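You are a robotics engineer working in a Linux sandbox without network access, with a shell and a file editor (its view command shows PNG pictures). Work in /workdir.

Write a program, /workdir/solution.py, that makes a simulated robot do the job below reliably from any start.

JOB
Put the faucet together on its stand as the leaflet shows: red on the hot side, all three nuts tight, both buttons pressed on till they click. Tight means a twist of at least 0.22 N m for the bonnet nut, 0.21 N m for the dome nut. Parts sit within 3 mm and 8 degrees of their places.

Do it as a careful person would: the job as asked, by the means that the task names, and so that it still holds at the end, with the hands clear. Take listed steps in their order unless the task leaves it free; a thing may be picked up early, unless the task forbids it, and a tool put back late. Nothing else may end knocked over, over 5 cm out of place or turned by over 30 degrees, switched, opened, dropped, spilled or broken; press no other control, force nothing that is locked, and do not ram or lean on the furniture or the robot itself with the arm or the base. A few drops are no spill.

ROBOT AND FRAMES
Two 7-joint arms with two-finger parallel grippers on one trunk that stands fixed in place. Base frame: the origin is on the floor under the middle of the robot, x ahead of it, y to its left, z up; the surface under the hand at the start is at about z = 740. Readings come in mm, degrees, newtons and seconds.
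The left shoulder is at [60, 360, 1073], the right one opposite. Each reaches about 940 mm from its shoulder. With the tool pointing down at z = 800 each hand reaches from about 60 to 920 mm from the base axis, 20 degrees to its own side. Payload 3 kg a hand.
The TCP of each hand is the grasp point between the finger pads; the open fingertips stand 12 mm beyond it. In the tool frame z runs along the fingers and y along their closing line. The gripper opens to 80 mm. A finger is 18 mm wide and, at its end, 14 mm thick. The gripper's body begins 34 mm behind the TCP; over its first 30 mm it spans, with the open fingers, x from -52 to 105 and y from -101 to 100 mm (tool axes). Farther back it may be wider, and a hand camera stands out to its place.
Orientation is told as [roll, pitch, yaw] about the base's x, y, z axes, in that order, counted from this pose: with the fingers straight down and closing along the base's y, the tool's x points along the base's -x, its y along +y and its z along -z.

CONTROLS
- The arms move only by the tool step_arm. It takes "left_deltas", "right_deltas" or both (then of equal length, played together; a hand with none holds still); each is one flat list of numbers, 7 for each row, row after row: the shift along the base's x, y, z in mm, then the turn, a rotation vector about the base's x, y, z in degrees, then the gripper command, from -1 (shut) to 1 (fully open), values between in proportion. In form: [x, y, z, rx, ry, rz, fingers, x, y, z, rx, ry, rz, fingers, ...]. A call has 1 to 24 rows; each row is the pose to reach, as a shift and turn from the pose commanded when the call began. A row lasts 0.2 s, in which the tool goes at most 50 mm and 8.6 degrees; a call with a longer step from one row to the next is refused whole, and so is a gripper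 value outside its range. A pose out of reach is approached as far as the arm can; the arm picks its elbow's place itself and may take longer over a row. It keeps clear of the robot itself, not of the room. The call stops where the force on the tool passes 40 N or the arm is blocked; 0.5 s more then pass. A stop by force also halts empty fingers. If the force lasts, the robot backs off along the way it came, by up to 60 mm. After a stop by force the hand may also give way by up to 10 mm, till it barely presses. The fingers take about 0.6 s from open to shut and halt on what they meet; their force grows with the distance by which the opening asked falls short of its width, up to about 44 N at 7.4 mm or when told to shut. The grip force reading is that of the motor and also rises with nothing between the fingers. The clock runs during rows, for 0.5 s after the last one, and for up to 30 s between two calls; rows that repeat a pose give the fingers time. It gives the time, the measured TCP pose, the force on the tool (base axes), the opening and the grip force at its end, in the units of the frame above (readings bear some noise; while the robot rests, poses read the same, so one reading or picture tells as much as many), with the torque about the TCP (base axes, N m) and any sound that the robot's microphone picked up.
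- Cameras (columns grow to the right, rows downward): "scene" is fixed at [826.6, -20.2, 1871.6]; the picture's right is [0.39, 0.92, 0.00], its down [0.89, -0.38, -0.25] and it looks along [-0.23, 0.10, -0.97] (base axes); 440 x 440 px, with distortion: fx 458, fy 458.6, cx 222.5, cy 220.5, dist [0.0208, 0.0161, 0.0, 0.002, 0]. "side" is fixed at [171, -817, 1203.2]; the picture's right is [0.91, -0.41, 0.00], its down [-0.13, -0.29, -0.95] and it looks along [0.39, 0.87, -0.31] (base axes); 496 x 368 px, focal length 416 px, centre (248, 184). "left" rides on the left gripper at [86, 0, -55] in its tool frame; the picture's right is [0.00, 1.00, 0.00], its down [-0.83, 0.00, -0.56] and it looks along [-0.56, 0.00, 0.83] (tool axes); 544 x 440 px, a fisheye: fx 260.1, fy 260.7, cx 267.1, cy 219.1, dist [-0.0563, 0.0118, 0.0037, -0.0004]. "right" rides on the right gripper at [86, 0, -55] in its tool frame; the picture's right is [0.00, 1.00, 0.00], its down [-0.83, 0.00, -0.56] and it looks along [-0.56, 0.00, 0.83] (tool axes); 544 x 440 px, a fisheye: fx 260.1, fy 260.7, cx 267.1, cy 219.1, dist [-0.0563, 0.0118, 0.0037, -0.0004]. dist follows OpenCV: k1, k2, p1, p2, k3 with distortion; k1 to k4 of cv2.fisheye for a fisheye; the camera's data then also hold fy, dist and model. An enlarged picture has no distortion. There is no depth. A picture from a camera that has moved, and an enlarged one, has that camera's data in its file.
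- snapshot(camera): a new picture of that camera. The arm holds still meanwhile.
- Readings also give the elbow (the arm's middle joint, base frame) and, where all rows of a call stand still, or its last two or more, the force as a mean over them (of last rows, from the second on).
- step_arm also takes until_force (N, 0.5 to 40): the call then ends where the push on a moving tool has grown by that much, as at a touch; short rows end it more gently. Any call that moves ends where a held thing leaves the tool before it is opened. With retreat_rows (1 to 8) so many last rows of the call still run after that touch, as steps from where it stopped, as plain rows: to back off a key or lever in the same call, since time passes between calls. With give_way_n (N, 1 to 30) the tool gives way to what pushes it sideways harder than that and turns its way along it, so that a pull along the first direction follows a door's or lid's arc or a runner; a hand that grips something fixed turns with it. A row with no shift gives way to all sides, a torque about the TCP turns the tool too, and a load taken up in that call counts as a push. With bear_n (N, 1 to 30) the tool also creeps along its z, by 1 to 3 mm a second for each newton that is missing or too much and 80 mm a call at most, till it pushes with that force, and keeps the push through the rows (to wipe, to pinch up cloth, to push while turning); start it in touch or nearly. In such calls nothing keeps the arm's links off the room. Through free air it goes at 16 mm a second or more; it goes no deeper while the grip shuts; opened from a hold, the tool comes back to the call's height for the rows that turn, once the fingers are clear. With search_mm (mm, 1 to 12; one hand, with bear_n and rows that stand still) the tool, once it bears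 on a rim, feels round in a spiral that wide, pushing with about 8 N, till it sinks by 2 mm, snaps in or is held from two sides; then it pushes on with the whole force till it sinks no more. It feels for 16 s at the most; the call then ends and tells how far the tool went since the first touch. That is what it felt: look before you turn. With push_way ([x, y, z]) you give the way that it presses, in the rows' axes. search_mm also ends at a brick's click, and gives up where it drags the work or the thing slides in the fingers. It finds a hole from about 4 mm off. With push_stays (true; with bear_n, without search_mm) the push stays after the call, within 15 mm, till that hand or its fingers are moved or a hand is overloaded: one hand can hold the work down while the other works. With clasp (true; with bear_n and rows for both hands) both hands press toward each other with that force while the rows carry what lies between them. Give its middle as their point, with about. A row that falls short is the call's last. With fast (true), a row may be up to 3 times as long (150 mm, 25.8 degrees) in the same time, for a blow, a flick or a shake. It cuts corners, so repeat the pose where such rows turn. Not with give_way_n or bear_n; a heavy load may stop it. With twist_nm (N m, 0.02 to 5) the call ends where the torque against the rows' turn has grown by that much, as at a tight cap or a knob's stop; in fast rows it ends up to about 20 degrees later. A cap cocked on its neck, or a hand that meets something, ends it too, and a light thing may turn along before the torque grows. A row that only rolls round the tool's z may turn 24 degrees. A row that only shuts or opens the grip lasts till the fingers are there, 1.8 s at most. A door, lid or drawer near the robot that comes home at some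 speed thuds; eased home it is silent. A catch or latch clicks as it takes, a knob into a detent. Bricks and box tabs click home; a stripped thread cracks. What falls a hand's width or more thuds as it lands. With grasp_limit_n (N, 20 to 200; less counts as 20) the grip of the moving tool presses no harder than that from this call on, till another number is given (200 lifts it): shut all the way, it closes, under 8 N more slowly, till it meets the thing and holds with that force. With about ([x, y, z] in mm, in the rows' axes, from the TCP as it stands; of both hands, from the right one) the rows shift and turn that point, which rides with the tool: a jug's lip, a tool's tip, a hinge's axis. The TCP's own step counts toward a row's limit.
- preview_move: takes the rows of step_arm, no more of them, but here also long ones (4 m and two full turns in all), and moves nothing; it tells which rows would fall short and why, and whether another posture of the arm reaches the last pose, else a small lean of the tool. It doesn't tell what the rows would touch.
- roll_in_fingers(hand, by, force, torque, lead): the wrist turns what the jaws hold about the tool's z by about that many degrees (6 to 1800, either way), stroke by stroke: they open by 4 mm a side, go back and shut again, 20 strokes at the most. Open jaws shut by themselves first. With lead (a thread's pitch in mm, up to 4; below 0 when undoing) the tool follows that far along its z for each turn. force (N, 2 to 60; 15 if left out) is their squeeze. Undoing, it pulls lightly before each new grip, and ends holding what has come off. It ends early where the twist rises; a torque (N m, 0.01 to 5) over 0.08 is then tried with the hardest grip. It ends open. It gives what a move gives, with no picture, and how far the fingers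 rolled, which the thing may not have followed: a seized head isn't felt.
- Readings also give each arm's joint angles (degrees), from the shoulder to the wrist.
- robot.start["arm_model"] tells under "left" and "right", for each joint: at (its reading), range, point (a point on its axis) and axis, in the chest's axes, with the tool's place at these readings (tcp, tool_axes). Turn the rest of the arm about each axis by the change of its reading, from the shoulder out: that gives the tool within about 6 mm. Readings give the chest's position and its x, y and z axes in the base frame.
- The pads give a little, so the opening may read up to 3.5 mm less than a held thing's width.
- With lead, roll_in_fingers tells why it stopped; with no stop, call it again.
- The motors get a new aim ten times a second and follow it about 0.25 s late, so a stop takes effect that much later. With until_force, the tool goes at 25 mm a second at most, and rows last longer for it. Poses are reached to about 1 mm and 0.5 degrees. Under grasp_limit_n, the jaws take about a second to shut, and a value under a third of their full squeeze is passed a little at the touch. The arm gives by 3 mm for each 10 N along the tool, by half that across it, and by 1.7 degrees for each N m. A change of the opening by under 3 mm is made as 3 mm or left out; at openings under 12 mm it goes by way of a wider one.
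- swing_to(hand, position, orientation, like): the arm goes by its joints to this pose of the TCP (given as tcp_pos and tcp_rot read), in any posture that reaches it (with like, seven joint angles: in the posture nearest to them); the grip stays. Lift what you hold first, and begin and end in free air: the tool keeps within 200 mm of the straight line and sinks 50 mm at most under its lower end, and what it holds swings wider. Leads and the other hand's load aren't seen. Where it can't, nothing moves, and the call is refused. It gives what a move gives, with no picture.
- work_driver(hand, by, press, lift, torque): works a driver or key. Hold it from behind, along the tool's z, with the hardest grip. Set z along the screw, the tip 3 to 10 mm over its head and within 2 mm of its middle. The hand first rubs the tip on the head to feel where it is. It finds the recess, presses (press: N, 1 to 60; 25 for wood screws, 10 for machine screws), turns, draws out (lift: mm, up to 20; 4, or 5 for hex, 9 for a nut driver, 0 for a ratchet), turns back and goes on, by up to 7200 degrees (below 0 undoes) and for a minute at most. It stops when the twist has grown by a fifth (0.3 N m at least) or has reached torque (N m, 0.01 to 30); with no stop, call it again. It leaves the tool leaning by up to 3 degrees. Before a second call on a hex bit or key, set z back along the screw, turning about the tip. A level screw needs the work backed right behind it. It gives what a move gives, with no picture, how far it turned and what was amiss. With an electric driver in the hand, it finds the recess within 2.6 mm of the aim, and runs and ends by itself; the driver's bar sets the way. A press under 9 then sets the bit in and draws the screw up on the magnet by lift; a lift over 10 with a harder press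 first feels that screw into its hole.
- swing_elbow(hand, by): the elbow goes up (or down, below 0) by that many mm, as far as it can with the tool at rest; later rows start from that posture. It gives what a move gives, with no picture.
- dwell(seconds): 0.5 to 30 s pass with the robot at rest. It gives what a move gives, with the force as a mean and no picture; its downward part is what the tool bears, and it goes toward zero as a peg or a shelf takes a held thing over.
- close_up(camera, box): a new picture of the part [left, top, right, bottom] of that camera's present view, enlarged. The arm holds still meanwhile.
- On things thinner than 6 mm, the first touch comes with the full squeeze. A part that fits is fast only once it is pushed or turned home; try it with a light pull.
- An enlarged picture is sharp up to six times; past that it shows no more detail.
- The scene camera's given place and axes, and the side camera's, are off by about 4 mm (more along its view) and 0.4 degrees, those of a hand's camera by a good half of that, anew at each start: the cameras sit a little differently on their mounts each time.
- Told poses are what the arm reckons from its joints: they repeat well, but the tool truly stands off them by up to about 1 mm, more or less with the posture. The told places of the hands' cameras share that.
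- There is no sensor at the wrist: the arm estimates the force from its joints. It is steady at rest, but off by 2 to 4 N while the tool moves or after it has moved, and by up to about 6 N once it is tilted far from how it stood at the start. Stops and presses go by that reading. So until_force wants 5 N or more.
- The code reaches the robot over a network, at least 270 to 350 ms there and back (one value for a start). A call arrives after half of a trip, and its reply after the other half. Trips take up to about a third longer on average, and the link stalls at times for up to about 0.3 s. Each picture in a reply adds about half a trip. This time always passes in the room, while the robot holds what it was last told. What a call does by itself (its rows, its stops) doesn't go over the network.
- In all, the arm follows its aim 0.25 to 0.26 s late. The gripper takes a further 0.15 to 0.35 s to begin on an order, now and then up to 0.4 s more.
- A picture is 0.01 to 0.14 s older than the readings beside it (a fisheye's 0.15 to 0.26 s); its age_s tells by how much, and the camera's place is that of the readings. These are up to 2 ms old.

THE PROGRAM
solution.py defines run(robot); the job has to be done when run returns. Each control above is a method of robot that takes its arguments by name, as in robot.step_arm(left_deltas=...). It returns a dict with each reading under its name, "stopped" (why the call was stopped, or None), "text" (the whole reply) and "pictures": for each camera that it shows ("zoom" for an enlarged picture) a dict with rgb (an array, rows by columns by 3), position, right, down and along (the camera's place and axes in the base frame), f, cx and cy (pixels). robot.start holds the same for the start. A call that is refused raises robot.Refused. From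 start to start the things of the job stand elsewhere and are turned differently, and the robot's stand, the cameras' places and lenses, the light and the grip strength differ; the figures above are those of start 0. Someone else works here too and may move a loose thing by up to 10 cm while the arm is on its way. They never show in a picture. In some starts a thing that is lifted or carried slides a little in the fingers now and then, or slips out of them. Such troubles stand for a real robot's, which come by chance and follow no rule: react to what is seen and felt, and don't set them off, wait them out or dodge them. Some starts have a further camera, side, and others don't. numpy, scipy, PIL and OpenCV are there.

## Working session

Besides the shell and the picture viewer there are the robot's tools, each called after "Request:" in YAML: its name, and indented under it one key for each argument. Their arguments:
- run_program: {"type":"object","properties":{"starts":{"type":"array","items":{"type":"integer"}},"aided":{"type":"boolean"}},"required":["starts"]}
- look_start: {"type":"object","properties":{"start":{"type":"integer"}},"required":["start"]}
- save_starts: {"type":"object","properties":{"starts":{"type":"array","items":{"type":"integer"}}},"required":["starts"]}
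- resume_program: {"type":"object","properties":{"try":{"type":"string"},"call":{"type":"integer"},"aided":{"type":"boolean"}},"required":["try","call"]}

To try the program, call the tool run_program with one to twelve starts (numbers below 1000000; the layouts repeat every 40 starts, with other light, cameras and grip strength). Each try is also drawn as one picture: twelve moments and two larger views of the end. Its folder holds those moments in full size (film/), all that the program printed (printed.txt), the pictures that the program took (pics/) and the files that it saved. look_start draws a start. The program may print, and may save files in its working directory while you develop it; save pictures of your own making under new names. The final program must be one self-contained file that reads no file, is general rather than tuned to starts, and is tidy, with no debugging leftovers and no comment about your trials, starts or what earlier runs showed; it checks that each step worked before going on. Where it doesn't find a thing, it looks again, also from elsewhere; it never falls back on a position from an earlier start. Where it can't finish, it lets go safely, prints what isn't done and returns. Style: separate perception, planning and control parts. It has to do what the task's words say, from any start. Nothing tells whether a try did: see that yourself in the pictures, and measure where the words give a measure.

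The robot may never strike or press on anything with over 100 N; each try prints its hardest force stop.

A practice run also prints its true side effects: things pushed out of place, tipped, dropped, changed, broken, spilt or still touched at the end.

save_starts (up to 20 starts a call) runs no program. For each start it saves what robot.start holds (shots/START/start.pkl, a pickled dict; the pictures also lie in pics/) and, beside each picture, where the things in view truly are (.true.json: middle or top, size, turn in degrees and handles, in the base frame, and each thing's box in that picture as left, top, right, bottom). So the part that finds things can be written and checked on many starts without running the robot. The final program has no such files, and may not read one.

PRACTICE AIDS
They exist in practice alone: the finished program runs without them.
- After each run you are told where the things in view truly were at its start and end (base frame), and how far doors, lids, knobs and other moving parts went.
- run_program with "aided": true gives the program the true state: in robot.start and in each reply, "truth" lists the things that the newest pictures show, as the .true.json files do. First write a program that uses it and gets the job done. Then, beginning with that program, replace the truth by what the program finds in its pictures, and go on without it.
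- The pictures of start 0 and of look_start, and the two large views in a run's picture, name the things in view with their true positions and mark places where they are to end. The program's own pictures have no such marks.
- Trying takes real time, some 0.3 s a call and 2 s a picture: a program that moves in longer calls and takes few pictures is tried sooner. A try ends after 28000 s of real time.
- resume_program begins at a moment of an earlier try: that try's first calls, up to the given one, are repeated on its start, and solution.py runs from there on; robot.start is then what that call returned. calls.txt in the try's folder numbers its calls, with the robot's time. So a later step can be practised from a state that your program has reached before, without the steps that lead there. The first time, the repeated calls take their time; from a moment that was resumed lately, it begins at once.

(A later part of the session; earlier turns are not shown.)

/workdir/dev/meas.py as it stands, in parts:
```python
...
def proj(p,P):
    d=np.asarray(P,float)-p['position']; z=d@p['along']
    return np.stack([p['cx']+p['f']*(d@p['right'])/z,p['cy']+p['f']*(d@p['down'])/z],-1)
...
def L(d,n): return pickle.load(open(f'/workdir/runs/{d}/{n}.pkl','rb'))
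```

Request:
run_program:
  starts: [1,4,5,9,11,14,17,18,19,16]
  aided: true

```text
start 1: the program crashed; ended at 0 s after 1 calls; force stops 0; side effects: none; picture: runs/010_start1/film.png
truly, at the start (base frame, mm): deck gasket middle [669.0, 253.0, 759.0], turned -123.0 degrees; deck plate middle [762.0, 22.0, 750.0], turned -167.0 degrees; valve seat middle [777.0, -58.0, 745.0], turned -119.0 degrees; red cartridge middle [480.0, 288.0, 770.0], turned -70.0 degrees; trim sleeve middle [604.0, -243.0, 755.0], turned 99.0 degrees; faucet handle middle [613.0, -321.0, 752.0], turned 115.0 degrees; valve seat middle [432.0, 15.0, 745.0], turned 126.0 degrees; blue cartridge middle [714.0, -54.0, 770.0], turned 140.0 degrees; trim sleeve middle [364.0, -139.0, 755.0], turned 169.0 degrees; faucet handle middle [553.0, -513.0, 752.0], turned -8.0 degrees; faucet spout middle [702.0, -430.0, 753.0], turned 174.0 degrees; lift rod middle [798.0, -267.0, 810.0], turned -62.0 degrees; bonnet nut middle [700.0, 109.0, 748.0], turned -88.0 degrees; red index button middle [904.0, -385.0, 745.0], turned 125.0 degrees; bonnet nut middle [789.0, 110.0, 748.0], turned -171.0 degrees; blue index button middle [536.0, -447.0, 745.0], turned -108.0 degrees
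truly, at the end (base frame, mm): deck gasket middle [669.0, 253.0, 759.0], turned -123.0 degrees; deck plate middle [762.0, 22.0, 750.0], turned -167.0 degrees; valve seat middle [777.0, -58.0, 745.0], turned -119.0 degrees; red cartridge middle [480.0, 288.0, 770.0], turned -70.0 degrees; trim sleeve middle [604.0, -243.0, 755.0], turned 99.0 degrees; faucet handle middle [613.0, -321.0, 752.0], turned 115.0 degrees; valve seat middle [432.0, 15.0, 745.0], turned 126.0 degrees; blue cartridge middle [714.0, -54.0, 770.0], turned 140.0 degrees; trim sleeve middle [364.0, -139.0, 755.0], turned 169.0 degrees; faucet handle middle [553.0, -513.0, 752.0], turned -8.0 degrees; faucet spout middle [702.0, -430.0, 753.0], turned 174.0 degrees; lift rod middle [798.0, -267.0, 810.0], turned -62.0 degrees; bonnet nut middle [700.0, 109.0, 748.0], turned -88.0 degrees; red index button middle [904.0, -385.0, 745.0], turned 125.0 degrees; bonnet nut middle [789.0, 110.0, 748.0], turned -171.0 degrees; blue index button middle [536.0, -447.0, 745.0], turned -108.0 degrees
Traceback (most recent call last):
  File "solution.py", line 85, in run
    for a in A.values(): park(a)
                         ~~~~^^^
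  File "solution.py", line 84, in park
    def park(a): sg=1 if a.h=='left' else -1; a.move([400,520*sg,1080],Y(0))
                                              ~~~~~~^^^^^^^^^^^^^^^^^^^^^^^^
  File "solution.py", line 31, in move
    r=s.call('step_arm',**{s.h+'_deltas':[float(x) for x in rows]},**k)
  File "solution.py", line 19, in call
    r=getattr(s.r,name)(**k)
Refused: 1.0025 is not a number from -1 to 1

start 4: the program ran to its end; ended at 150 s after 82 calls; force stops 0; side effects: none; picture: runs/010_start4/film.png
truly, at the start (base frame, mm): deck gasket middle [705.0, 248.0, 759.0], turned -102.0 degrees; deck plate middle [818.0, 123.0, 757.0], turned 77.0 degrees; valve seat middle [591.0, 348.0, 745.0], turned -2.0 degrees; red cartridge middle [736.0, -35.0, 770.0], turned 126.0 degrees; trim sleeve middle [910.0, -434.0, 755.0], turned 113.0 degrees; faucet handle middle [679.0, -440.0, 752.0], turned -73.0 degrees; valve seat middle [715.0, 9.0, 745.0], turned -156.0 degrees; blue cartridge middle [496.0, -48.0, 770.0], turned -179.0 degrees; trim sleeve middle [832.0, -401.0, 755.0], turned 61.0 degrees; faucet handle middle [443.0, -184.0, 752.0], turned -3.0 degrees; faucet spout middle [590.0, -425.0, 753.0], turned -83.0 degrees; lift rod middle [688.0, -254.0, 810.0], turned -105.0 degrees; bonnet nut middle [737.0, 109.0, 748.0], turned 75.0 degrees; red index button middle [437.0, -332.0, 745.0], turned -100.0 degrees; bonnet nut middle [542.0, 217.0, 748.0], turned -18.0 degrees; blue index button middle [763.0, -219.0, 745.0], turned 57.0 degrees
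truly, at the end (base frame, mm): deck gasket middle [705.0, 248.0, 759.0], turned -102.0 degrees; deck plate middle [818.0, 123.0, 757.0], turned 77.0 degrees; valve seat middle [591.0, 348.0, 745.0], turned -2.0 degrees; red cartridge middle [736.0, -35.0, 770.0], turned 126.0 degrees; trim sleeve middle [910.0, -434.0, 755.0], turned 113.0 degrees; faucet handle middle [679.0, -440.0, 752.0], turned -73.0 degrees; valve seat middle [715.0, 9.0, 745.0], turned -156.0 degrees; blue cartridge middle [496.0, -48.0, 770.0], turned -179.0 degrees; trim sleeve middle [832.0, -401.0, 755.0], turned 61.0 degrees; faucet handle middle [443.0, -184.0, 752.0], turned -3.0 degrees; faucet spout middle [590.0, -425.0, 753.0], turned -83.0 degrees; lift rod middle [688.0, -254.0, 810.0], turned -105.0 degrees; bonnet nut middle [737.0, 109.0, 748.0], turned 75.0 degrees; red index button middle [437.0, -332.0, 745.0], turned -100.0 degrees; bonnet nut middle [542.0, 217.0, 748.0], turned -18.0 degrees; blue index button middle [763.0, -219.0, 745.0], turned 57.0 degrees
short right [ 880. -434.  900.] [ 862.1 -435.8  900.2] None

start 5: the program ran to its end; ended at 146 s after 82 calls; force stops 0; side effects: none; picture: runs/010_start5/film.png
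truly, at the start (base frame, mm): deck gasket middle [672.0, 263.0, 759.0], turned -92.0 degrees; deck plate middle [763.0, 427.0, 755.0], turned -173.0 degrees; valve seat middle [442.0, 26.0, 745.0], turned -89.0 degrees; red cartridge middle [910.0, 284.0, 770.0], turned 76.0 degrees; trim sleeve middle [832.0, -321.0, 755.0], turned 104.0 degrees; faucet handle middle [751.0, -91.0, 752.0], turned -146.0 degrees; valve seat middle [493.0, -15.0, 745.0], turned -142.0 degrees; blue cartridge middle [792.0, 94.0, 770.0], turned 139.0 degrees; trim sleeve middle [535.0, -313.0, 755.0], turned -93.0 degrees; faucet handle middle [683.0, -396.0, 752.0], turned 105.0 degrees; faucet spout middle [633.0, -270.0, 753.0], turned -108.0 degrees; lift rod middle [811.0, -210.0, 810.0], turned -81.0 degrees; bonnet nut middle [674.0, 409.0, 748.0], turned -35.0 degrees; red index button middle [881.0, -392.0, 745.0], turned -28.0 degrees; bonnet nut middle [720.0, 76.0, 748.0], turned 110.0 degrees; blue index button middle [424.0, -32.0, 745.0], turned -162.0 degrees
truly, at the end (base frame, mm): deck gasket middle [672.0, 263.0, 759.0], turned -92.0 degrees; deck plate middle [763.0, 427.0, 755.0], turned -173.0 degrees; valve seat middle [442.0, 26.0, 745.0], turned -89.0 degrees; red cartridge middle [910.0, 284.0, 770.0], turned 76.0 degrees; trim sleeve middle [832.0, -321.0, 755.0], turned 104.0 degrees; faucet handle middle [751.0, -91.0, 752.0], turned -146.0 degrees; valve seat middle [493.0, -15.0, 745.0], turned -142.0 degrees; blue cartridge middle [792.0, 94.0, 770.0], turned 139.0 degrees; trim sleeve middle [535.0, -313.0, 755.0], turned -93.0 degrees; faucet handle middle [683.0, -396.0, 752.0], turned 105.0 degrees; faucet spout middle [633.0, -270.0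, 753.0], turned -108.0 degrees; lift rod middle [811.0, -210.0, 810.0], turned -81.0 degrees; bonnet nut middle [674.0, 409.0, 748.0], turned -35.0 degrees; red index button middle [881.0, -392.0, 745.0], turned -28.0 degrees; bonnet nut middle [720.0, 76.0, 748.0], turned 110.0 degrees; blue index button middle [424.0, -32.0, 745.0], turned -162.0 degrees
short left [880. 284. 900.] [862.4 282.4 901.4] None

start 9: the program ran to its end; ended at 148 s after 82 calls; force stops 0; side effects: none; picture: runs/010_start9/film.png
truly, at the start (base frame, mm): deck gasket middle [612.0, 186.0, 759.0], turned -88.0 degrees; deck plate middle [679.0, 36.0, 750.0], turned 4.0 degrees; valve seat middle [845.0, -43.0, 745.0], turned 88.0 degrees; red cartridge middle [798.0, -8.0, 770.0], turned 85.0 degrees; trim sleeve middle [448.0, -417.0, 755.0], turned -1.0 degrees; faucet handle middle [809.0, -104.0, 752.0], turned 70.0 degrees; valve seat middle [721.0, -21.0, 745.0], turned -151.0 degrees; blue cartridge middle [551.0, 196.0, 770.0], turned 125.0 degrees; trim sleeve middle [824.0, -522.0, 755.0], turned 123.0 degrees; faucet handle middle [462.0, -201.0, 752.0], turned 97.0 degrees; faucet spout middle [443.0, -31.0, 753.0], turned 6.0 degrees; lift rod middle [702.0, -322.0, 810.0], turned -71.0 degrees; bonnet nut middle [436.0, 135.0, 748.0], turned 130.0 degrees; red index button middle [685.0, -560.0, 745.0], turned 175.0 degrees; bonnet nut middle [717.0, -172.0, 748.0], turned -17.0 degrees; blue index button middle [849.0, -356.0, 745.0], turned -50.0 degrees
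truly, at the end (base frame, mm): deck gasket middle [612.0, 186.0, 759.0], turned -88.0 degrees; deck plate middle [679.0, 36.0, 750.0], turned 4.0 degrees; valve seat middle [845.0, -43.0, 745.0], turned 88.0 degrees; red cartridge middle [798.0, -8.0, 770.0], turned 85.0 degrees; trim sleeve middle [448.0, -417.0, 755.0], turned -1.0 degrees; faucet handle middle [809.0, -104.0, 752.0], turned 70.0 degrees; valve seat middle [721.0, -21.0, 745.0], turned -151.0 degrees; blue cartridge middle [551.0, 196.0, 770.0], turned 125.0 degrees; trim sleeve middle [824.0, -522.0, 755.0], turned 123.0 degrees; faucet handle middle [462.0, -201.0, 752.0], turned 97.0 degrees; faucet spout middle [443.0, -31.0, 753.0], turned 6.0 degrees; lift rod middle [702.0, -322.0, 810.0], turned -71.0 degrees; bonnet nut middle [436.0, 135.0, 748.0], turned 130.0 degrees; red index button middle [685.0, -560.0, 745.0], turned 175.0 degrees; bonnet nut middle [717.0, -172.0, 748.0], turned -17.0 degrees; blue index button middle [849.0, -356.0, 745.0], turned -50.0 degrees
short left [798.  -8. 900.] [784.9   7.4 904.9] None
short right [815. -43. 900.] [810.9 -64.2 900.8] None

start 11: the program ran to its end; ended at 144 s after 82 calls; force stops 0; side effects: none; picture: runs/010_start11/film.png
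truly, at the start (base frame, mm): deck gasket middle [712.0, 277.0, 759.0], turned -85.0 degrees; deck plate middle [840.0, 294.0, 759.0], turned -173.0 degrees; valve seat middle [622.0, 216.0, 745.0], turned -169.0 degrees; red cartridge middle [844.0, 76.0, 770.0], turned 63.0 degrees; trim sleeve middle [611.0, -243.0, 755.0], turned 157.0 degrees; faucet handle middle [717.0, -275.0, 752.0], turned 170.0 degrees; valve seat middle [694.0, 41.0, 745.0], turned -4.0 degrees; blue cartridge middle [482.0, 79.0, 770.0], turned -148.0 degrees; trim sleeve middle [691.0, -475.0, 755.0], turned 9.0 degrees; faucet handle middle [438.0, -138.0, 752.0], turned -177.0 degrees; faucet spout middle [899.0, -422.0, 753.0], turned -84.0 degrees; lift rod middle [819.0, -76.0, 810.0], turned -60.0 degrees; bonnet nut middle [350.0, 142.0, 748.0], turned -103.0 degrees; red index button middle [465.0, -313.0, 745.0], turned -164.0 degrees; bonnet nut middle [545.0, 7.0, 748.0], turned -92.0 degrees; blue index button middle [810.0, -301.0, 745.0], turned 100.0 degrees
truly, at the end (base frame, mm): deck gasket middle [712.0, 277.0, 759.0], turned -85.0 degrees; deck plate middle [840.0, 294.0, 759.0], turned -173.0 degrees; valve seat middle [622.0, 216.0, 745.0], turned -169.0 degrees; red cartridge middle [844.0, 76.0, 770.0], turned 63.0 degrees; trim sleeve middle [611.0, -243.0, 755.0], turned 157.0 degrees; faucet handle middle [717.0, -275.0, 752.0], turned 170.0 degrees; valve seat middle [694.0, 41.0, 745.0], turned -4.0 degrees; blue cartridge middle [482.0, 79.0, 770.0], turned -148.0 degrees; trim sleeve middle [691.0, -475.0, 755.0], turned 9.0 degrees; faucet handle middle [438.0, -138.0, 752.0], turned -177.0 degrees; faucet spout middle [899.0, -422.0, 753.0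], turned -84.0 degrees; lift rod middle [819.0, -76.0, 810.0], turned -60.0 degrees; bonnet nut middle [350.0, 142.0, 748.0], turned -103.0 degrees; red index button middle [465.0, -313.0, 745.0], turned -164.0 degrees; bonnet nut middle [545.0, 7.0, 748.0], turned -92.0 degrees; blue index button middle [810.0, -301.0, 745.0], turned 100.0 degrees
short right [ 869. -422.  920.] [ 862.7 -422.9  919.6] None
short right [819. -76. 920.] [813.7 -78.  918.8] None

start 14: the program ran to its end; ended at 140 s after 82 calls; force stops 0; side effects: none; picture: runs/010_start14/film.png
truly, at the start (base frame, mm): deck gasket middle [702.0, 382.0, 759.0], turned -74.0 degrees; deck plate middle [817.0, 476.0, 756.0], turned 14.0 degrees; valve seat middle [821.0, 102.0, 745.0], turned 132.0 degrees; red cartridge middle [488.0, 88.0, 770.0], turned 173.0 degrees; trim sleeve middle [640.0, -232.0, 755.0], turned 175.0 degrees; faucet handle middle [568.0, -156.0, 752.0], turned 78.0 degrees; valve seat middle [739.0, 179.0, 745.0], turned -176.0 degrees; blue cartridge middle [605.0, 480.0, 770.0], turned -153.0 degrees; trim sleeve middle [762.0, 78.0, 755.0], turned -16.0 degrees; faucet handle middle [380.0, -27.0, 752.0], turned -3.0 degrees; faucet spout middle [854.0, -179.0, 753.0], turned 169.0 degrees; lift rod middle [700.0, -58.0, 810.0], turned -90.0 degrees; bonnet nut middle [765.0, 255.0, 748.0], turned -19.0 degrees; red index button middle [579.0, -316.0, 745.0], turned 85.0 degrees; bonnet nut middle [465.0, 291.0, 748.0], turned -151.0 degrees; blue index button middle [692.0, -130.0, 745.0], turned 42.0 degrees
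truly, at the end (base frame, mm): deck gasket middle [702.0, 382.0, 759.0], turned -74.0 degrees; deck plate middle [817.0, 476.0, 756.0], turned 14.0 degrees; valve seat middle [821.0, 102.0, 745.0], turned 132.0 degrees; red cartridge middle [488.0, 88.0, 770.0], turned 173.0 degrees; trim sleeve middle [640.0, -232.0, 755.0], turned 175.0 degrees; faucet handle middle [568.0, -156.0, 752.0], turned 78.0 degrees; valve seat middle [739.0, 179.0, 745.0], turned -176.0 degrees; blue cartridge middle [605.0, 480.0, 770.0], turned -153.0 degrees; trim sleeve middle [762.0, 78.0, 755.0], turned -16.0 degrees; faucet handle middle [380.0, -27.0, 752.0], turned -3.0 degrees; faucet spout middle [854.0, -179.0, 753.0], turned 169.0 degrees; lift rod middle [700.0, -58.0, 810.0], turned -90.0 degrees; bonnet nut middle [765.0, 255.0, 748.0], turned -19.0 degrees; red index button middle [579.0, -316.0, 745.0], turned 85.0 degrees; bonnet nut middle [465.0, 291.0, 748.0], turned -151.0 degrees; blue index button middle [692.0, -130.0, 745.0], turned 42.0 degrees

start 17: the program ran to its end; ended at 141 s after 82 calls; force stops 0; side effects: none; picture: runs/010_start17/film.png
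truly, at the start (base frame, mm): deck gasket middle [710.0, 374.0, 759.0], turned -65.0 degrees; deck plate middle [850.0, 459.0, 757.0], turned 5.0 degrees; valve seat middle [724.0, 204.0, 745.0], turned 73.0 degrees; red cartridge middle [587.0, 442.0, 770.0], turned -51.0 degrees; trim sleeve middle [480.0, 117.0, 755.0], turned 16.0 degrees; faucet handle middle [809.0, 31.0, 752.0], turned -127.0 degrees; valve seat middle [537.0, 1.0, 745.0], turned -92.0 degrees; blue cartridge middle [801.0, 147.0, 770.0], turned 77.0 degrees; trim sleeve middle [550.0, -281.0, 755.0], turned -168.0 degrees; faucet handle middle [628.0, -371.0, 752.0], turned 171.0 degrees; faucet spout middle [398.0, -67.0, 753.0], turned -163.0 degrees; lift rod middle [721.0, -131.0, 810.0], turned -77.0 degrees; bonnet nut middle [514.0, 424.0, 748.0], turned 69.0 degrees; red index button middle [896.0, -230.0, 745.0], turned -177.0 degrees; bonnet nut middle [728.0, 71.0, 748.0], turned 1.0 degrees; blue index button middle [528.0, -134.0, 745.0], turned 96.0 degrees
truly, at the end (base frame, mm): deck gasket middle [710.0, 374.0, 759.0], turned -65.0 degrees; deck plate middle [850.0, 459.0, 757.0], turned 5.0 degrees; valve seat middle [724.0, 204.0, 745.0], turned 73.0 degrees; red cartridge middle [587.0, 442.0, 770.0], turned -51.0 degrees; trim sleeve middle [480.0, 117.0, 755.0], turned 16.0 degrees; faucet handle middle [809.0, 31.0, 752.0], turned -127.0 degrees; valve seat middle [537.0, 1.0, 745.0], turned -92.0 degrees; blue cartridge middle [801.0, 147.0, 770.0], turned 77.0 degrees; trim sleeve middle [550.0, -281.0, 755.0], turned -168.0 degrees; faucet handle middle [628.0, -371.0, 752.0], turned 171.0 degrees; faucet spout middle [398.0, -67.0, 753.0], turned -163.0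 degrees; lift rod middle [721.0, -131.0, 810.0], turned -77.0 degrees; bonnet nut middle [514.0, 424.0, 748.0], turned 69.0 degrees; red index button middle [896.0, -230.0, 745.0], turned -177.0 degrees; bonnet nut middle [728.0, 71.0, 748.0], turned 1.0 degrees; blue index button middle [528.0, -134.0, 745.0], turned 96.0 degrees
short left [809.  31. 900.] [795.8  29.4 900. ] None
short right [ 866. -230.  900.] [ 845.  -232.7  900. ] None

start 18: the program ran to its end; ended at 147 s after 82 calls; force stops 0; side effects: none; picture: runs/010_start18/film.png
truly, at the start (base frame, mm): deck gasket middle [685.0, 308.0, 759.0], turned -102.0 degrees; deck plate middle [792.0, -36.0, 747.0], turned 70.0 degrees; valve seat middle [436.0, 37.0, 745.0], turned 178.0 degrees; red cartridge middle [419.0, 170.0, 770.0], turned -172.0 degrees; trim sleeve middle [797.0, -339.0, 755.0], turned 134.0 degrees; faucet handle middle [497.0, -139.0, 752.0], turned 31.0 degrees; valve seat middle [525.0, -4.0, 745.0], turned 88.0 degrees; blue cartridge middle [731.0, 172.0, 770.0], turned 9.0 degrees; trim sleeve middle [608.0, -296.0, 755.0], turned -5.0 degrees; faucet handle middle [721.0, -283.0, 752.0], turned -53.0 degrees; faucet spout middle [653.0, -182.0, 760.0], turned 4.0 degrees; lift rod middle [800.0, -188.0, 810.0], turned -92.0 degrees; bonnet nut middle [530.0, 286.0, 748.0], turned 113.0 degrees; red index button middle [470.0, -222.0, 745.0], turned -4.0 degrees; bonnet nut middle [818.0, 126.0, 748.0], turned -52.0 degrees; blue index button middle [487.0, -305.0, 745.0], turned 46.0 degrees
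truly, at the end (base frame, mm): deck gasket middle [685.0, 308.0, 759.0], turned -102.0 degrees; deck plate middle [792.0, -36.0, 747.0], turned 70.0 degrees; valve seat middle [436.0, 37.0, 745.0], turned 178.0 degrees; red cartridge middle [419.0, 170.0, 770.0], turned -172.0 degrees; trim sleeve middle [797.0, -339.0, 755.0], turned 134.0 degrees; faucet handle middle [497.0, -139.0, 752.0], turned 31.0 degrees; valve seat middle [525.0, -4.0, 745.0], turned 88.0 degrees; blue cartridge middle [731.0, 172.0, 770.0], turned 9.0 degrees; trim sleeve middle [608.0, -296.0, 755.0], turned -5.0 degrees; faucet handle middle [721.0, -283.0, 752.0], turned -53.0 degrees; faucet spout middle [653.0, -182.0, 760.0], turned 4.0 degrees; lift rod middle [800.0, -188.0, 810.0], turned -92.0 degrees; bonnet nut middle [530.0, 286.0, 748.0], turned 113.0 degrees; red index button middle [470.0, -222.0, 745.0], turned -4.0 degrees; bonnet nut middle [818.0, 126.0, 748.0], turned -52.0 degrees; blue index button middle [487.0, -305.0, 745.0], turned 46.0 degrees
short left [ 500.  395. 1060.] [ 497.8  396.9 1060.8] None
short left [ 500.  115. 1060.] [ 502.1  113.  1058.3] None

start 19: the program ran to its end; ended at 145 s after 82 calls; force stops 0; side effects: none; picture: runs/010_start19/film.png
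truly, at the start (base frame, mm): deck gasket middle [646.0, 374.0, 759.0], turned -86.0 degrees; deck plate middle [541.0, 406.0, 747.0], turned 84.0 degrees; valve seat middle [454.0, 243.0, 745.0], turned -3.0 degrees; red cartridge middle [758.0, 207.0, 770.0], turned 135.0 degrees; trim sleeve middle [885.0, -205.0, 755.0], turned -82.0 degrees; faucet handle middle [569.0, -252.0, 752.0], turned -111.0 degrees; valve seat middle [408.0, 67.0, 745.0], turned 54.0 degrees; blue cartridge middle [769.0, 153.0, 770.0], turned 40.0 degrees; trim sleeve middle [466.0, -102.0, 755.0], turned -128.0 degrees; faucet handle middle [587.0, -327.0, 752.0], turned 98.0 degrees; faucet spout middle [776.0, 43.0, 753.0], turned -178.0 degrees; lift rod middle [741.0, -117.0, 810.0], turned -90.0 degrees; bonnet nut middle [832.0, 192.0, 748.0], turned -32.0 degrees; red index button middle [701.0, -300.0, 745.0], turned 114.0 degrees; bonnet nut middle [603.0, 501.0, 748.0], turned 27.0 degrees; blue index button middle [828.0, -172.0, 745.0], turned 67.0 degrees
truly, at the end (base frame, mm): deck gasket middle [646.0, 374.0, 759.0], turned -86.0 degrees; deck plate middle [541.0, 406.0, 747.0], turned 84.0 degrees; valve seat middle [454.0, 243.0, 745.0], turned -3.0 degrees; red cartridge middle [758.0, 207.0, 770.0], turned 135.0 degrees; trim sleeve middle [885.0, -205.0, 755.0], turned -82.0 degrees; faucet handle middle [569.0, -252.0, 752.0], turned -111.0 degrees; valve seat middle [408.0, 67.0, 745.0], turned 54.0 degrees; blue cartridge middle [769.0, 153.0, 770.0], turned 40.0 degrees; trim sleeve middle [466.0, -102.0, 755.0], turned -128.0 degrees; faucet handle middle [587.0, -327.0, 752.0], turned 98.0 degrees; faucet spout middle [776.0, 43.0, 753.0], turned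 -178.0 degrees; lift rod middle [741.0, -117.0, 810.0], turned -90.0 degrees; bonnet nut middle [832.0, 192.0, 748.0], turned -32.0 degrees; red index button middle [701.0, -300.0, 745.0], turned 114.0 degrees; bonnet nut middle [603.0, 501.0, 748.0], turned 27.0 degrees; blue index button middle [828.0, -172.0, 745.0], turned 67.0 degrees
short right [ 855. -205.  900.] [ 851.3 -204.   900.7] None

start 16: the program ran to its end; ended at 143 s after 82 calls; force stops 0; side effects: none; picture: runs/010_start16/film.png
truly, at the start (base frame, mm): deck gasket middle [675.0, 331.0, 759.0], turned -87.0 degrees; deck plate middle [918.0, 368.0, 747.0], turned -95.0 degrees; valve seat middle [803.0, 56.0, 745.0], turned 59.0 degrees; red cartridge middle [581.0, 416.0, 770.0], turned -113.0 degrees; trim sleeve middle [640.0, -244.0, 755.0], turned 2.0 degrees; faucet handle middle [574.0, -195.0, 752.0], turned -92.0 degrees; valve seat middle [494.0, -9.0, 745.0], turned 179.0 degrees; blue cartridge middle [769.0, 454.0, 770.0], turned -80.0 degrees; trim sleeve middle [881.0, 23.0, 755.0], turned -23.0 degrees; faucet handle middle [740.0, -350.0, 752.0], turned 123.0 degrees; faucet spout middle [784.0, 154.0, 753.0], turned -160.0 degrees; lift rod middle [881.0, -163.0, 810.0], turned -106.0 degrees; bonnet nut middle [451.0, 236.0, 748.0], turned 16.0 degrees; red index button middle [576.0, -91.0, 745.0], turned 132.0 degrees; bonnet nut middle [589.0, 196.0, 748.0], turned -93.0 degrees; blue index button middle [877.0, -234.0, 745.0], turned 145.0 degrees
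truly, at the end (base frame, mm): deck gasket middle [675.0, 331.0, 759.0], turned -87.0 degrees; deck plate middle [918.0, 368.0, 747.0], turned -95.0 degrees; valve seat middle [803.0, 56.0, 745.0], turned 59.0 degrees; red cartridge middle [581.0, 416.0, 770.0], turned -113.0 degrees; trim sleeve middle [640.0, -244.0, 755.0], turned 2.0 degrees; faucet handle middle [574.0, -195.0, 752.0], turned -92.0 degrees; valve seat middle [494.0, -9.0, 745.0], turned 179.0 degrees; blue cartridge middle [769.0, 454.0, 770.0], turned -80.0 degrees; trim sleeve middle [881.0, 23.0, 755.0], turned -23.0 degrees; faucet handle middle [740.0, -350.0, 752.0], turned 123.0 degrees; faucet spout middle [784.0, 154.0, 753.0], turned -160.0 degrees; lift rod middle [881.0, -163.0, 810.0], turned -106.0 degrees; bonnet nut middle [451.0, 236.0, 748.0], turned 16.0 degrees; red index button middle [576.0, -91.0, 745.0], turned 132.0 degrees; bonnet nut middle [589.0, 196.0, 748.0], turned -93.0 degrees; blue index button middle [877.0, -234.0, 745.0], turned 145.0 degrees
short left [851.  23. 900.] [790.7  19.  901. ] None
short left [888. 368. 920.] [864.3 363.5 918.2] None
short right [ 851. -163.  920.] [ 840.9 -164.4  919. ] None
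```

```bash
cd /workdir/dev
cat > data.py <<'EOF'
import json,glob,numpy as np
from PIL import Image
def pic(path):
    p=json.load(open(path[:-4]+'.json'))
    for k in ('position','right','down','along'): p[k]=np.array(p[k])
    p['rgb']=np.array(Image.open(path).convert('RGB')); return p
def load(start,run='010'):
    d=f'/workdir/runs/{run}_start{start}'; idx=json.load(open(d+'/index.json')); fs=sorted(glob.glob(d+'/pics/*_zoom.png'))
    assert len(fs)==len(idx),(len(fs),len(idx))
    for e,f in zip(idx,fs): e['pic']=pic(f)
    return idx
STARTS=[4,5,9,11,14,16,17,18,19]
EOF
python3 - <<'EOF'
import data,numpy as np,cv2
from meas import proj
from PIL import Image
out=[]
for s in (14,11,19):
    idx=data.load(s); V=[e['pic'] for e in idx if e['tag']=='survey']
    xs=np.arange(280,1060,1.5);ys=np.arange(660,-700,-1.5)
    P=np.stack(np.broadcast_arrays(xs[::-1,None],ys[None,:],755.),-1)
    acc=0;W=0
    for p in V:
        uv=proj(p,P).astype(np.float32); im=cv2.remap(p['rgb'],uv[...,0],uv[...,1],cv2.INTER_LINEAR).astype(np.float32)
        d=P-p['position'];c=-d[...,2]/np.linalg.norm(d,axis=2)
        w=np.clip(np.minimum(uv,543-uv).min(-1)/20,0,1)*c**12
        med=np.median(p['rgb'].reshape(-1,3),0)
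        acc=acc+im/med*w[...,None];W=W+w
        print(s,med,round(p['f']),end='; ')
    m=acc/np.maximum(W,1e-9)[...,None]
    l=np.log(m+.08); ch=np.stack([l[...,0]-l[...,1],l[...,1]*0,l[...,2]-l[...,1]],-1)
    out.append(np.hstack([np.clip(m*110,0,255),np.clip(128+ch*400,0,255)]).astype(np.uint8))
Image.fromarray(np.vstack(out)).save('/tmp/m1.png')
EOF
```

```text
14 [108. 119. 104.] 348; 14 [107. 117. 101.] 348; 14 [124. 135. 117.] 348; 14 [119. 130. 113.] 348; 14 [138. 143. 129.] 348; 14 [120. 127. 113.] 348; 14 [117. 124. 110.] 348; 14 [135. 141. 127.] 348; 11 [121. 139. 122.] 348; 11 [109. 124. 108.] 348; 11 [116. 131. 115.] 348; 11 [123. 139. 123.] 348; 11 [138. 153. 140.] 348; 11 [127. 141. 128.] 348; 11 [132. 147. 133.] 348; 11 [131. 145. 132.] 348; 19 [101. 117. 104.] 348; 19 [ 97. 112.  99.] 348; 19 [ 99. 113. 101.] 348; 19 [ 99. 113. 102.] 348; 19 [138. 142. 126.] 348; 19 [133. 142. 124.] 348; 19 [129. 136. 119.] 348; 19 [128. 135. 119.] 348; 
```

View /tmp/m1.png

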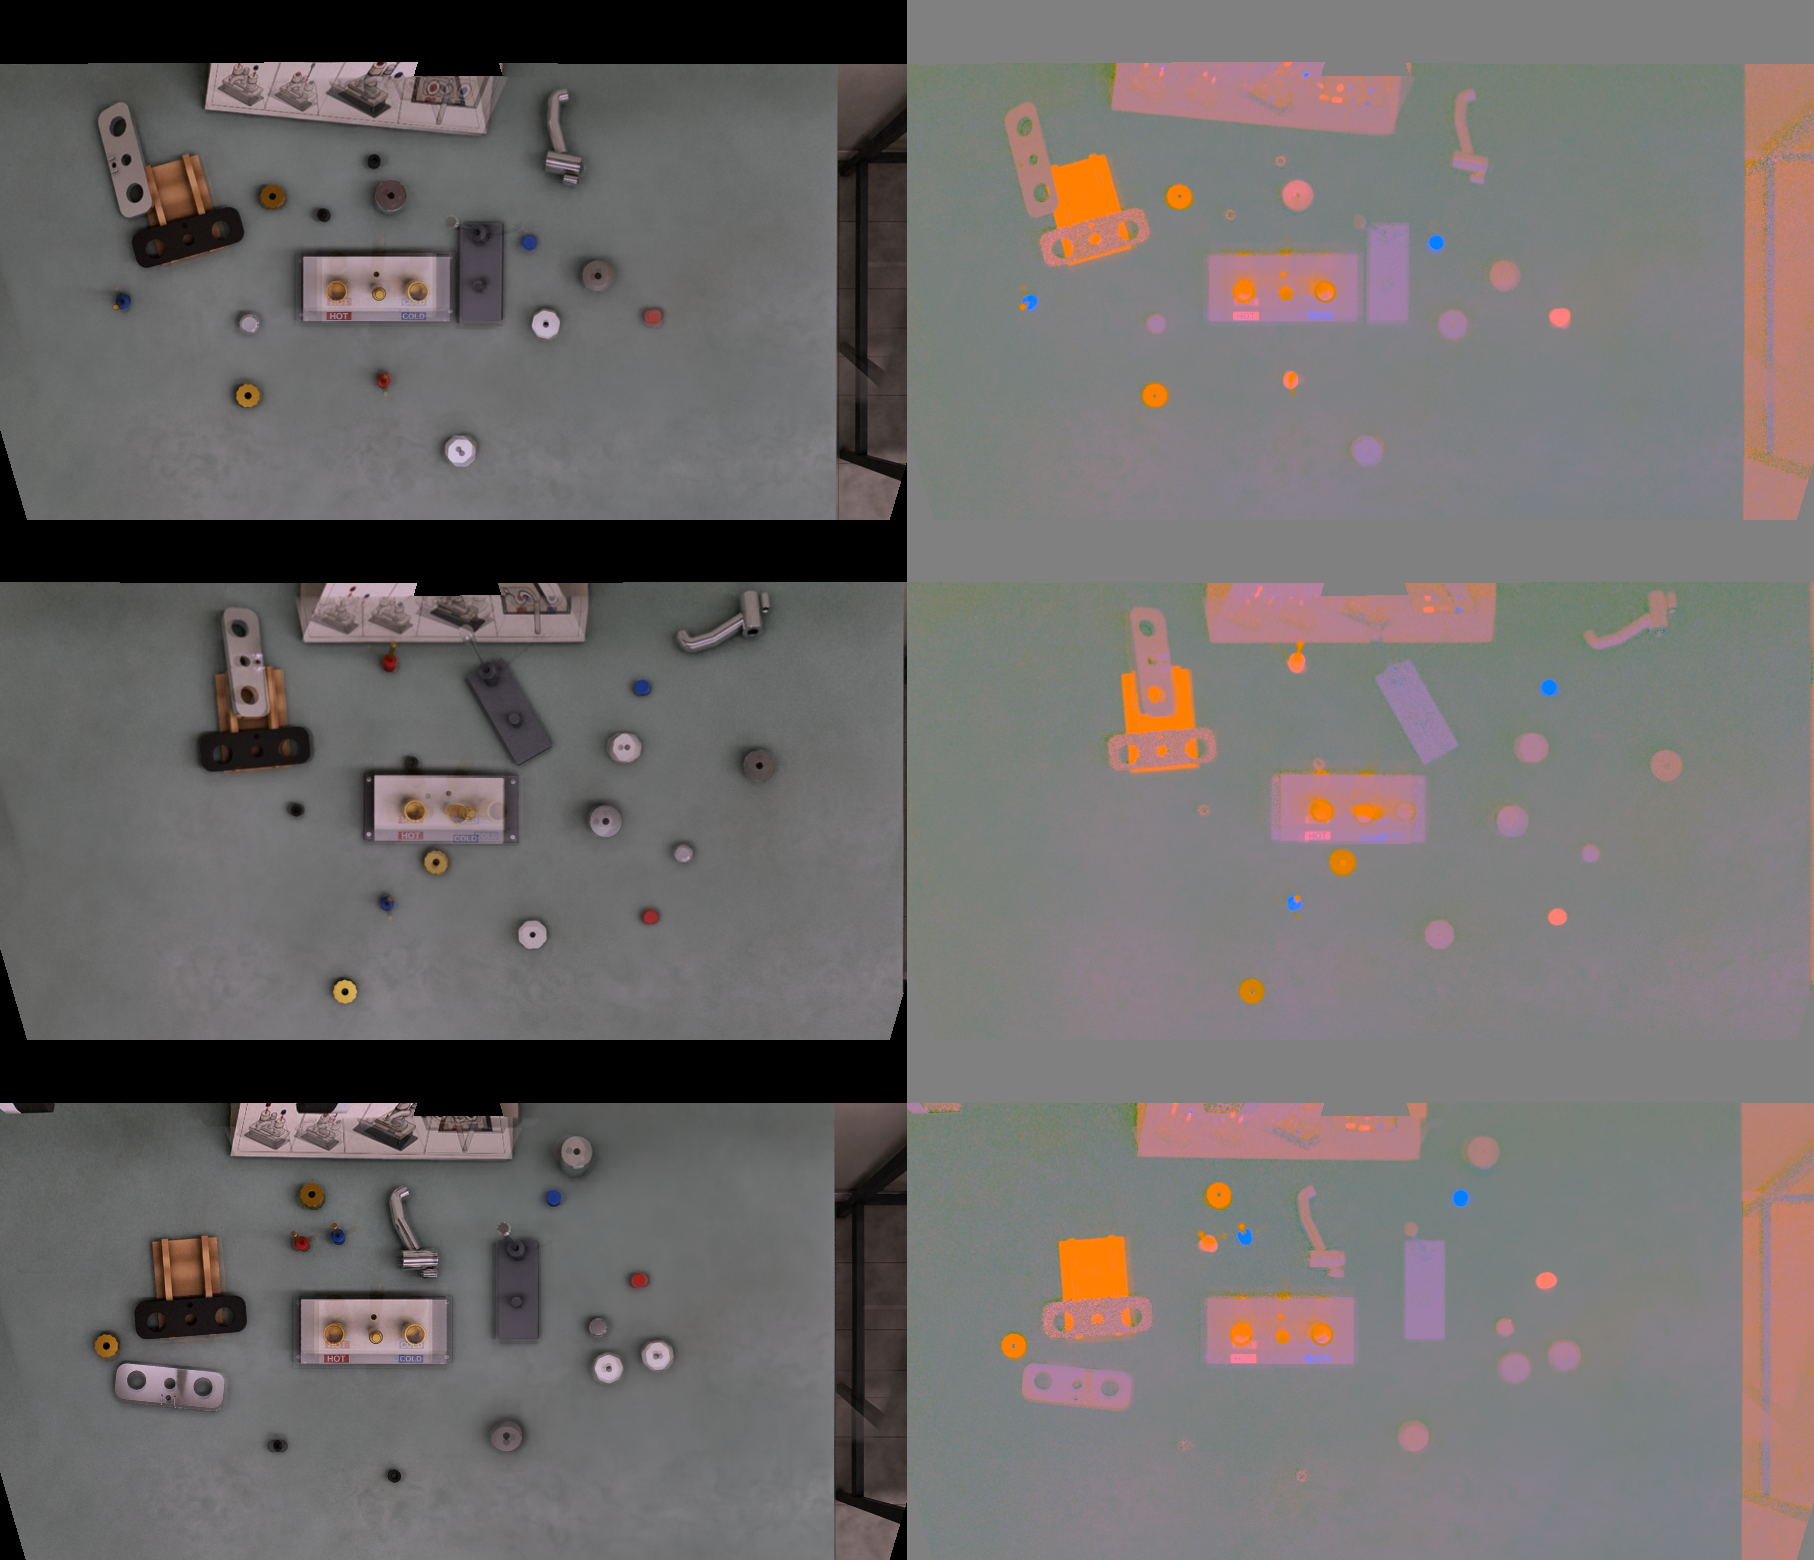

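```bash
cd /workdir/dev && python3 - <<'EOF'
import data,numpy as np,cv2,collections,truth
from meas import proj
from PIL import Image
S=collections.defaultdict(list); tiles=collections.defaultdict(list)
for s in data.STARTS:
    idx=data.load(s); T=truth.load(s)
    tab={h:np.median(np.concatenate([e['pic']['rgb'][::4,::4].reshape(-1,3) for e in idx if e['tag']=='survey' and e['hand']==h]),0) for h in ('left','right')}
    for e in idx:
        p=e['pic']; L=np.log((cv2.GaussianBlur(p['rgb'].astype(np.float32),(0,0),1.2)+8)/(tab[e['hand']]+8))
        if e['tag'] not in('survey','cal'):
            t=min([t for t in T if t['name']==e['tag']],key=lambda t:np.hypot(*(np.array(t['centre'][:2])-e['tcp'][:2])))
            if s in (4,14,16,19) and len(tiles[e['tag']])<8: tiles[e['tag']].append((s,p['rgb']))
        if e['tag']=='cal': continue
        for t in T:
            c=np.array(t['centre']);n=t['name'];z=t['foot_top_z'][1]
            if 'cartridge' in n: z=760
            r={'valve seat':7,'bonnet nut':12,'faucet handle':13,'trim sleeve':15,'red index button':5,'blue index button':5,'red cartridge':7,'blue cartridge':7,'deck gasket':22,'deck plate':22}.get(n)
            if not r: continue
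            a=np.arange(12)*np.pi/6; uv=proj(p,np.stack([c[0]+r*np.cos(a),c[1]+r*np.sin(a),z+0*a],1))
            if uv.min()<10 or uv.max()>534 or (c-p['position'])@p['along']<0: continue
            v=np.median(L[uv[:,1].astype(int),uv[:,0].astype(int)],0); S[n].append([v[0]-v[1],v[2]-v[1],v.max()])
        v=np.median(L.reshape(-1,3),0);S['table'].append([v[0]-v[1],v[2]-v[1],v[1]])
for n,v in S.items(): print(n,len(v),np.percentile(v,[3,50,97],axis=0).T.round(2).tolist())
rows=[]
for n in ['valve seat','red cartridge','bonnet nut','trim sleeve','faucet handle','faucet spout','lift rod','deck plate']:
    seen={}
    for s,im in tiles[n]: seen.setdefault(s,im)
    rows.append(np.vstack([cv2.resize(im[90:454,90:454] if n not in('faucet spout','lift rod','deck plate') else im[40:504,40:504],(230,230),interpolation=cv2.INTER_AREA) for im in seen.values()]))
Image.fromarray(np.hstack(rows)).save('/tmp/m1.png')
EOF
```

```text
bonnet nut 71 [[0.15, 0.44, 0.49], [-1.38, -1.17, -0.33], [-0.32, -0.03, 0.66]]
valve seat 80 [[0.01, 0.15, 0.19], [-0.07, 0.0, 0.05], [-1.8, -1.45, -0.44]]
table 216 [[-0.03, -0.01, 0.02], [-0.04, -0.01, 0.01], [-0.35, -0.12, 0.07]]
deck gasket 33 [[0.15, 0.18, 0.22], [-0.03, 0.01, 0.06], [-1.72, -1.44, -1.06]]
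blue cartridge 34 [[-0.56, -0.24, 0.11], [0.25, 0.54, 0.8], [-0.54, -0.21, 0.03]]
deck plate 29 [[0.07, 0.12, 0.16], [-0.04, -0.01, 0.09], [-0.32, 0.1, 0.49]]
red cartridge 34 [[0.65, 1.13, 1.54], [-0.6, -0.25, -0.09], [-0.18, -0.07, 0.15]]
faucet handle 72 [[0.06, 0.11, 0.13], [0.02, 0.07, 0.1], [0.29, 0.45, 0.67]]
red index button 41 [[0.7, 1.33, 1.5], [-0.13, -0.08, 0.04], [0.11, 0.29, 0.42]]
blue index button 40 [[-0.54, -0.48, -0.14], [0.56, 0.75, 0.79], [-0.11, 0.06, 0.31]]
trim sleeve 74 [[0.05, 0.12, 0.2], [-0.06, -0.01, 0.16], [-0.57, 0.02, 0.66]]
```

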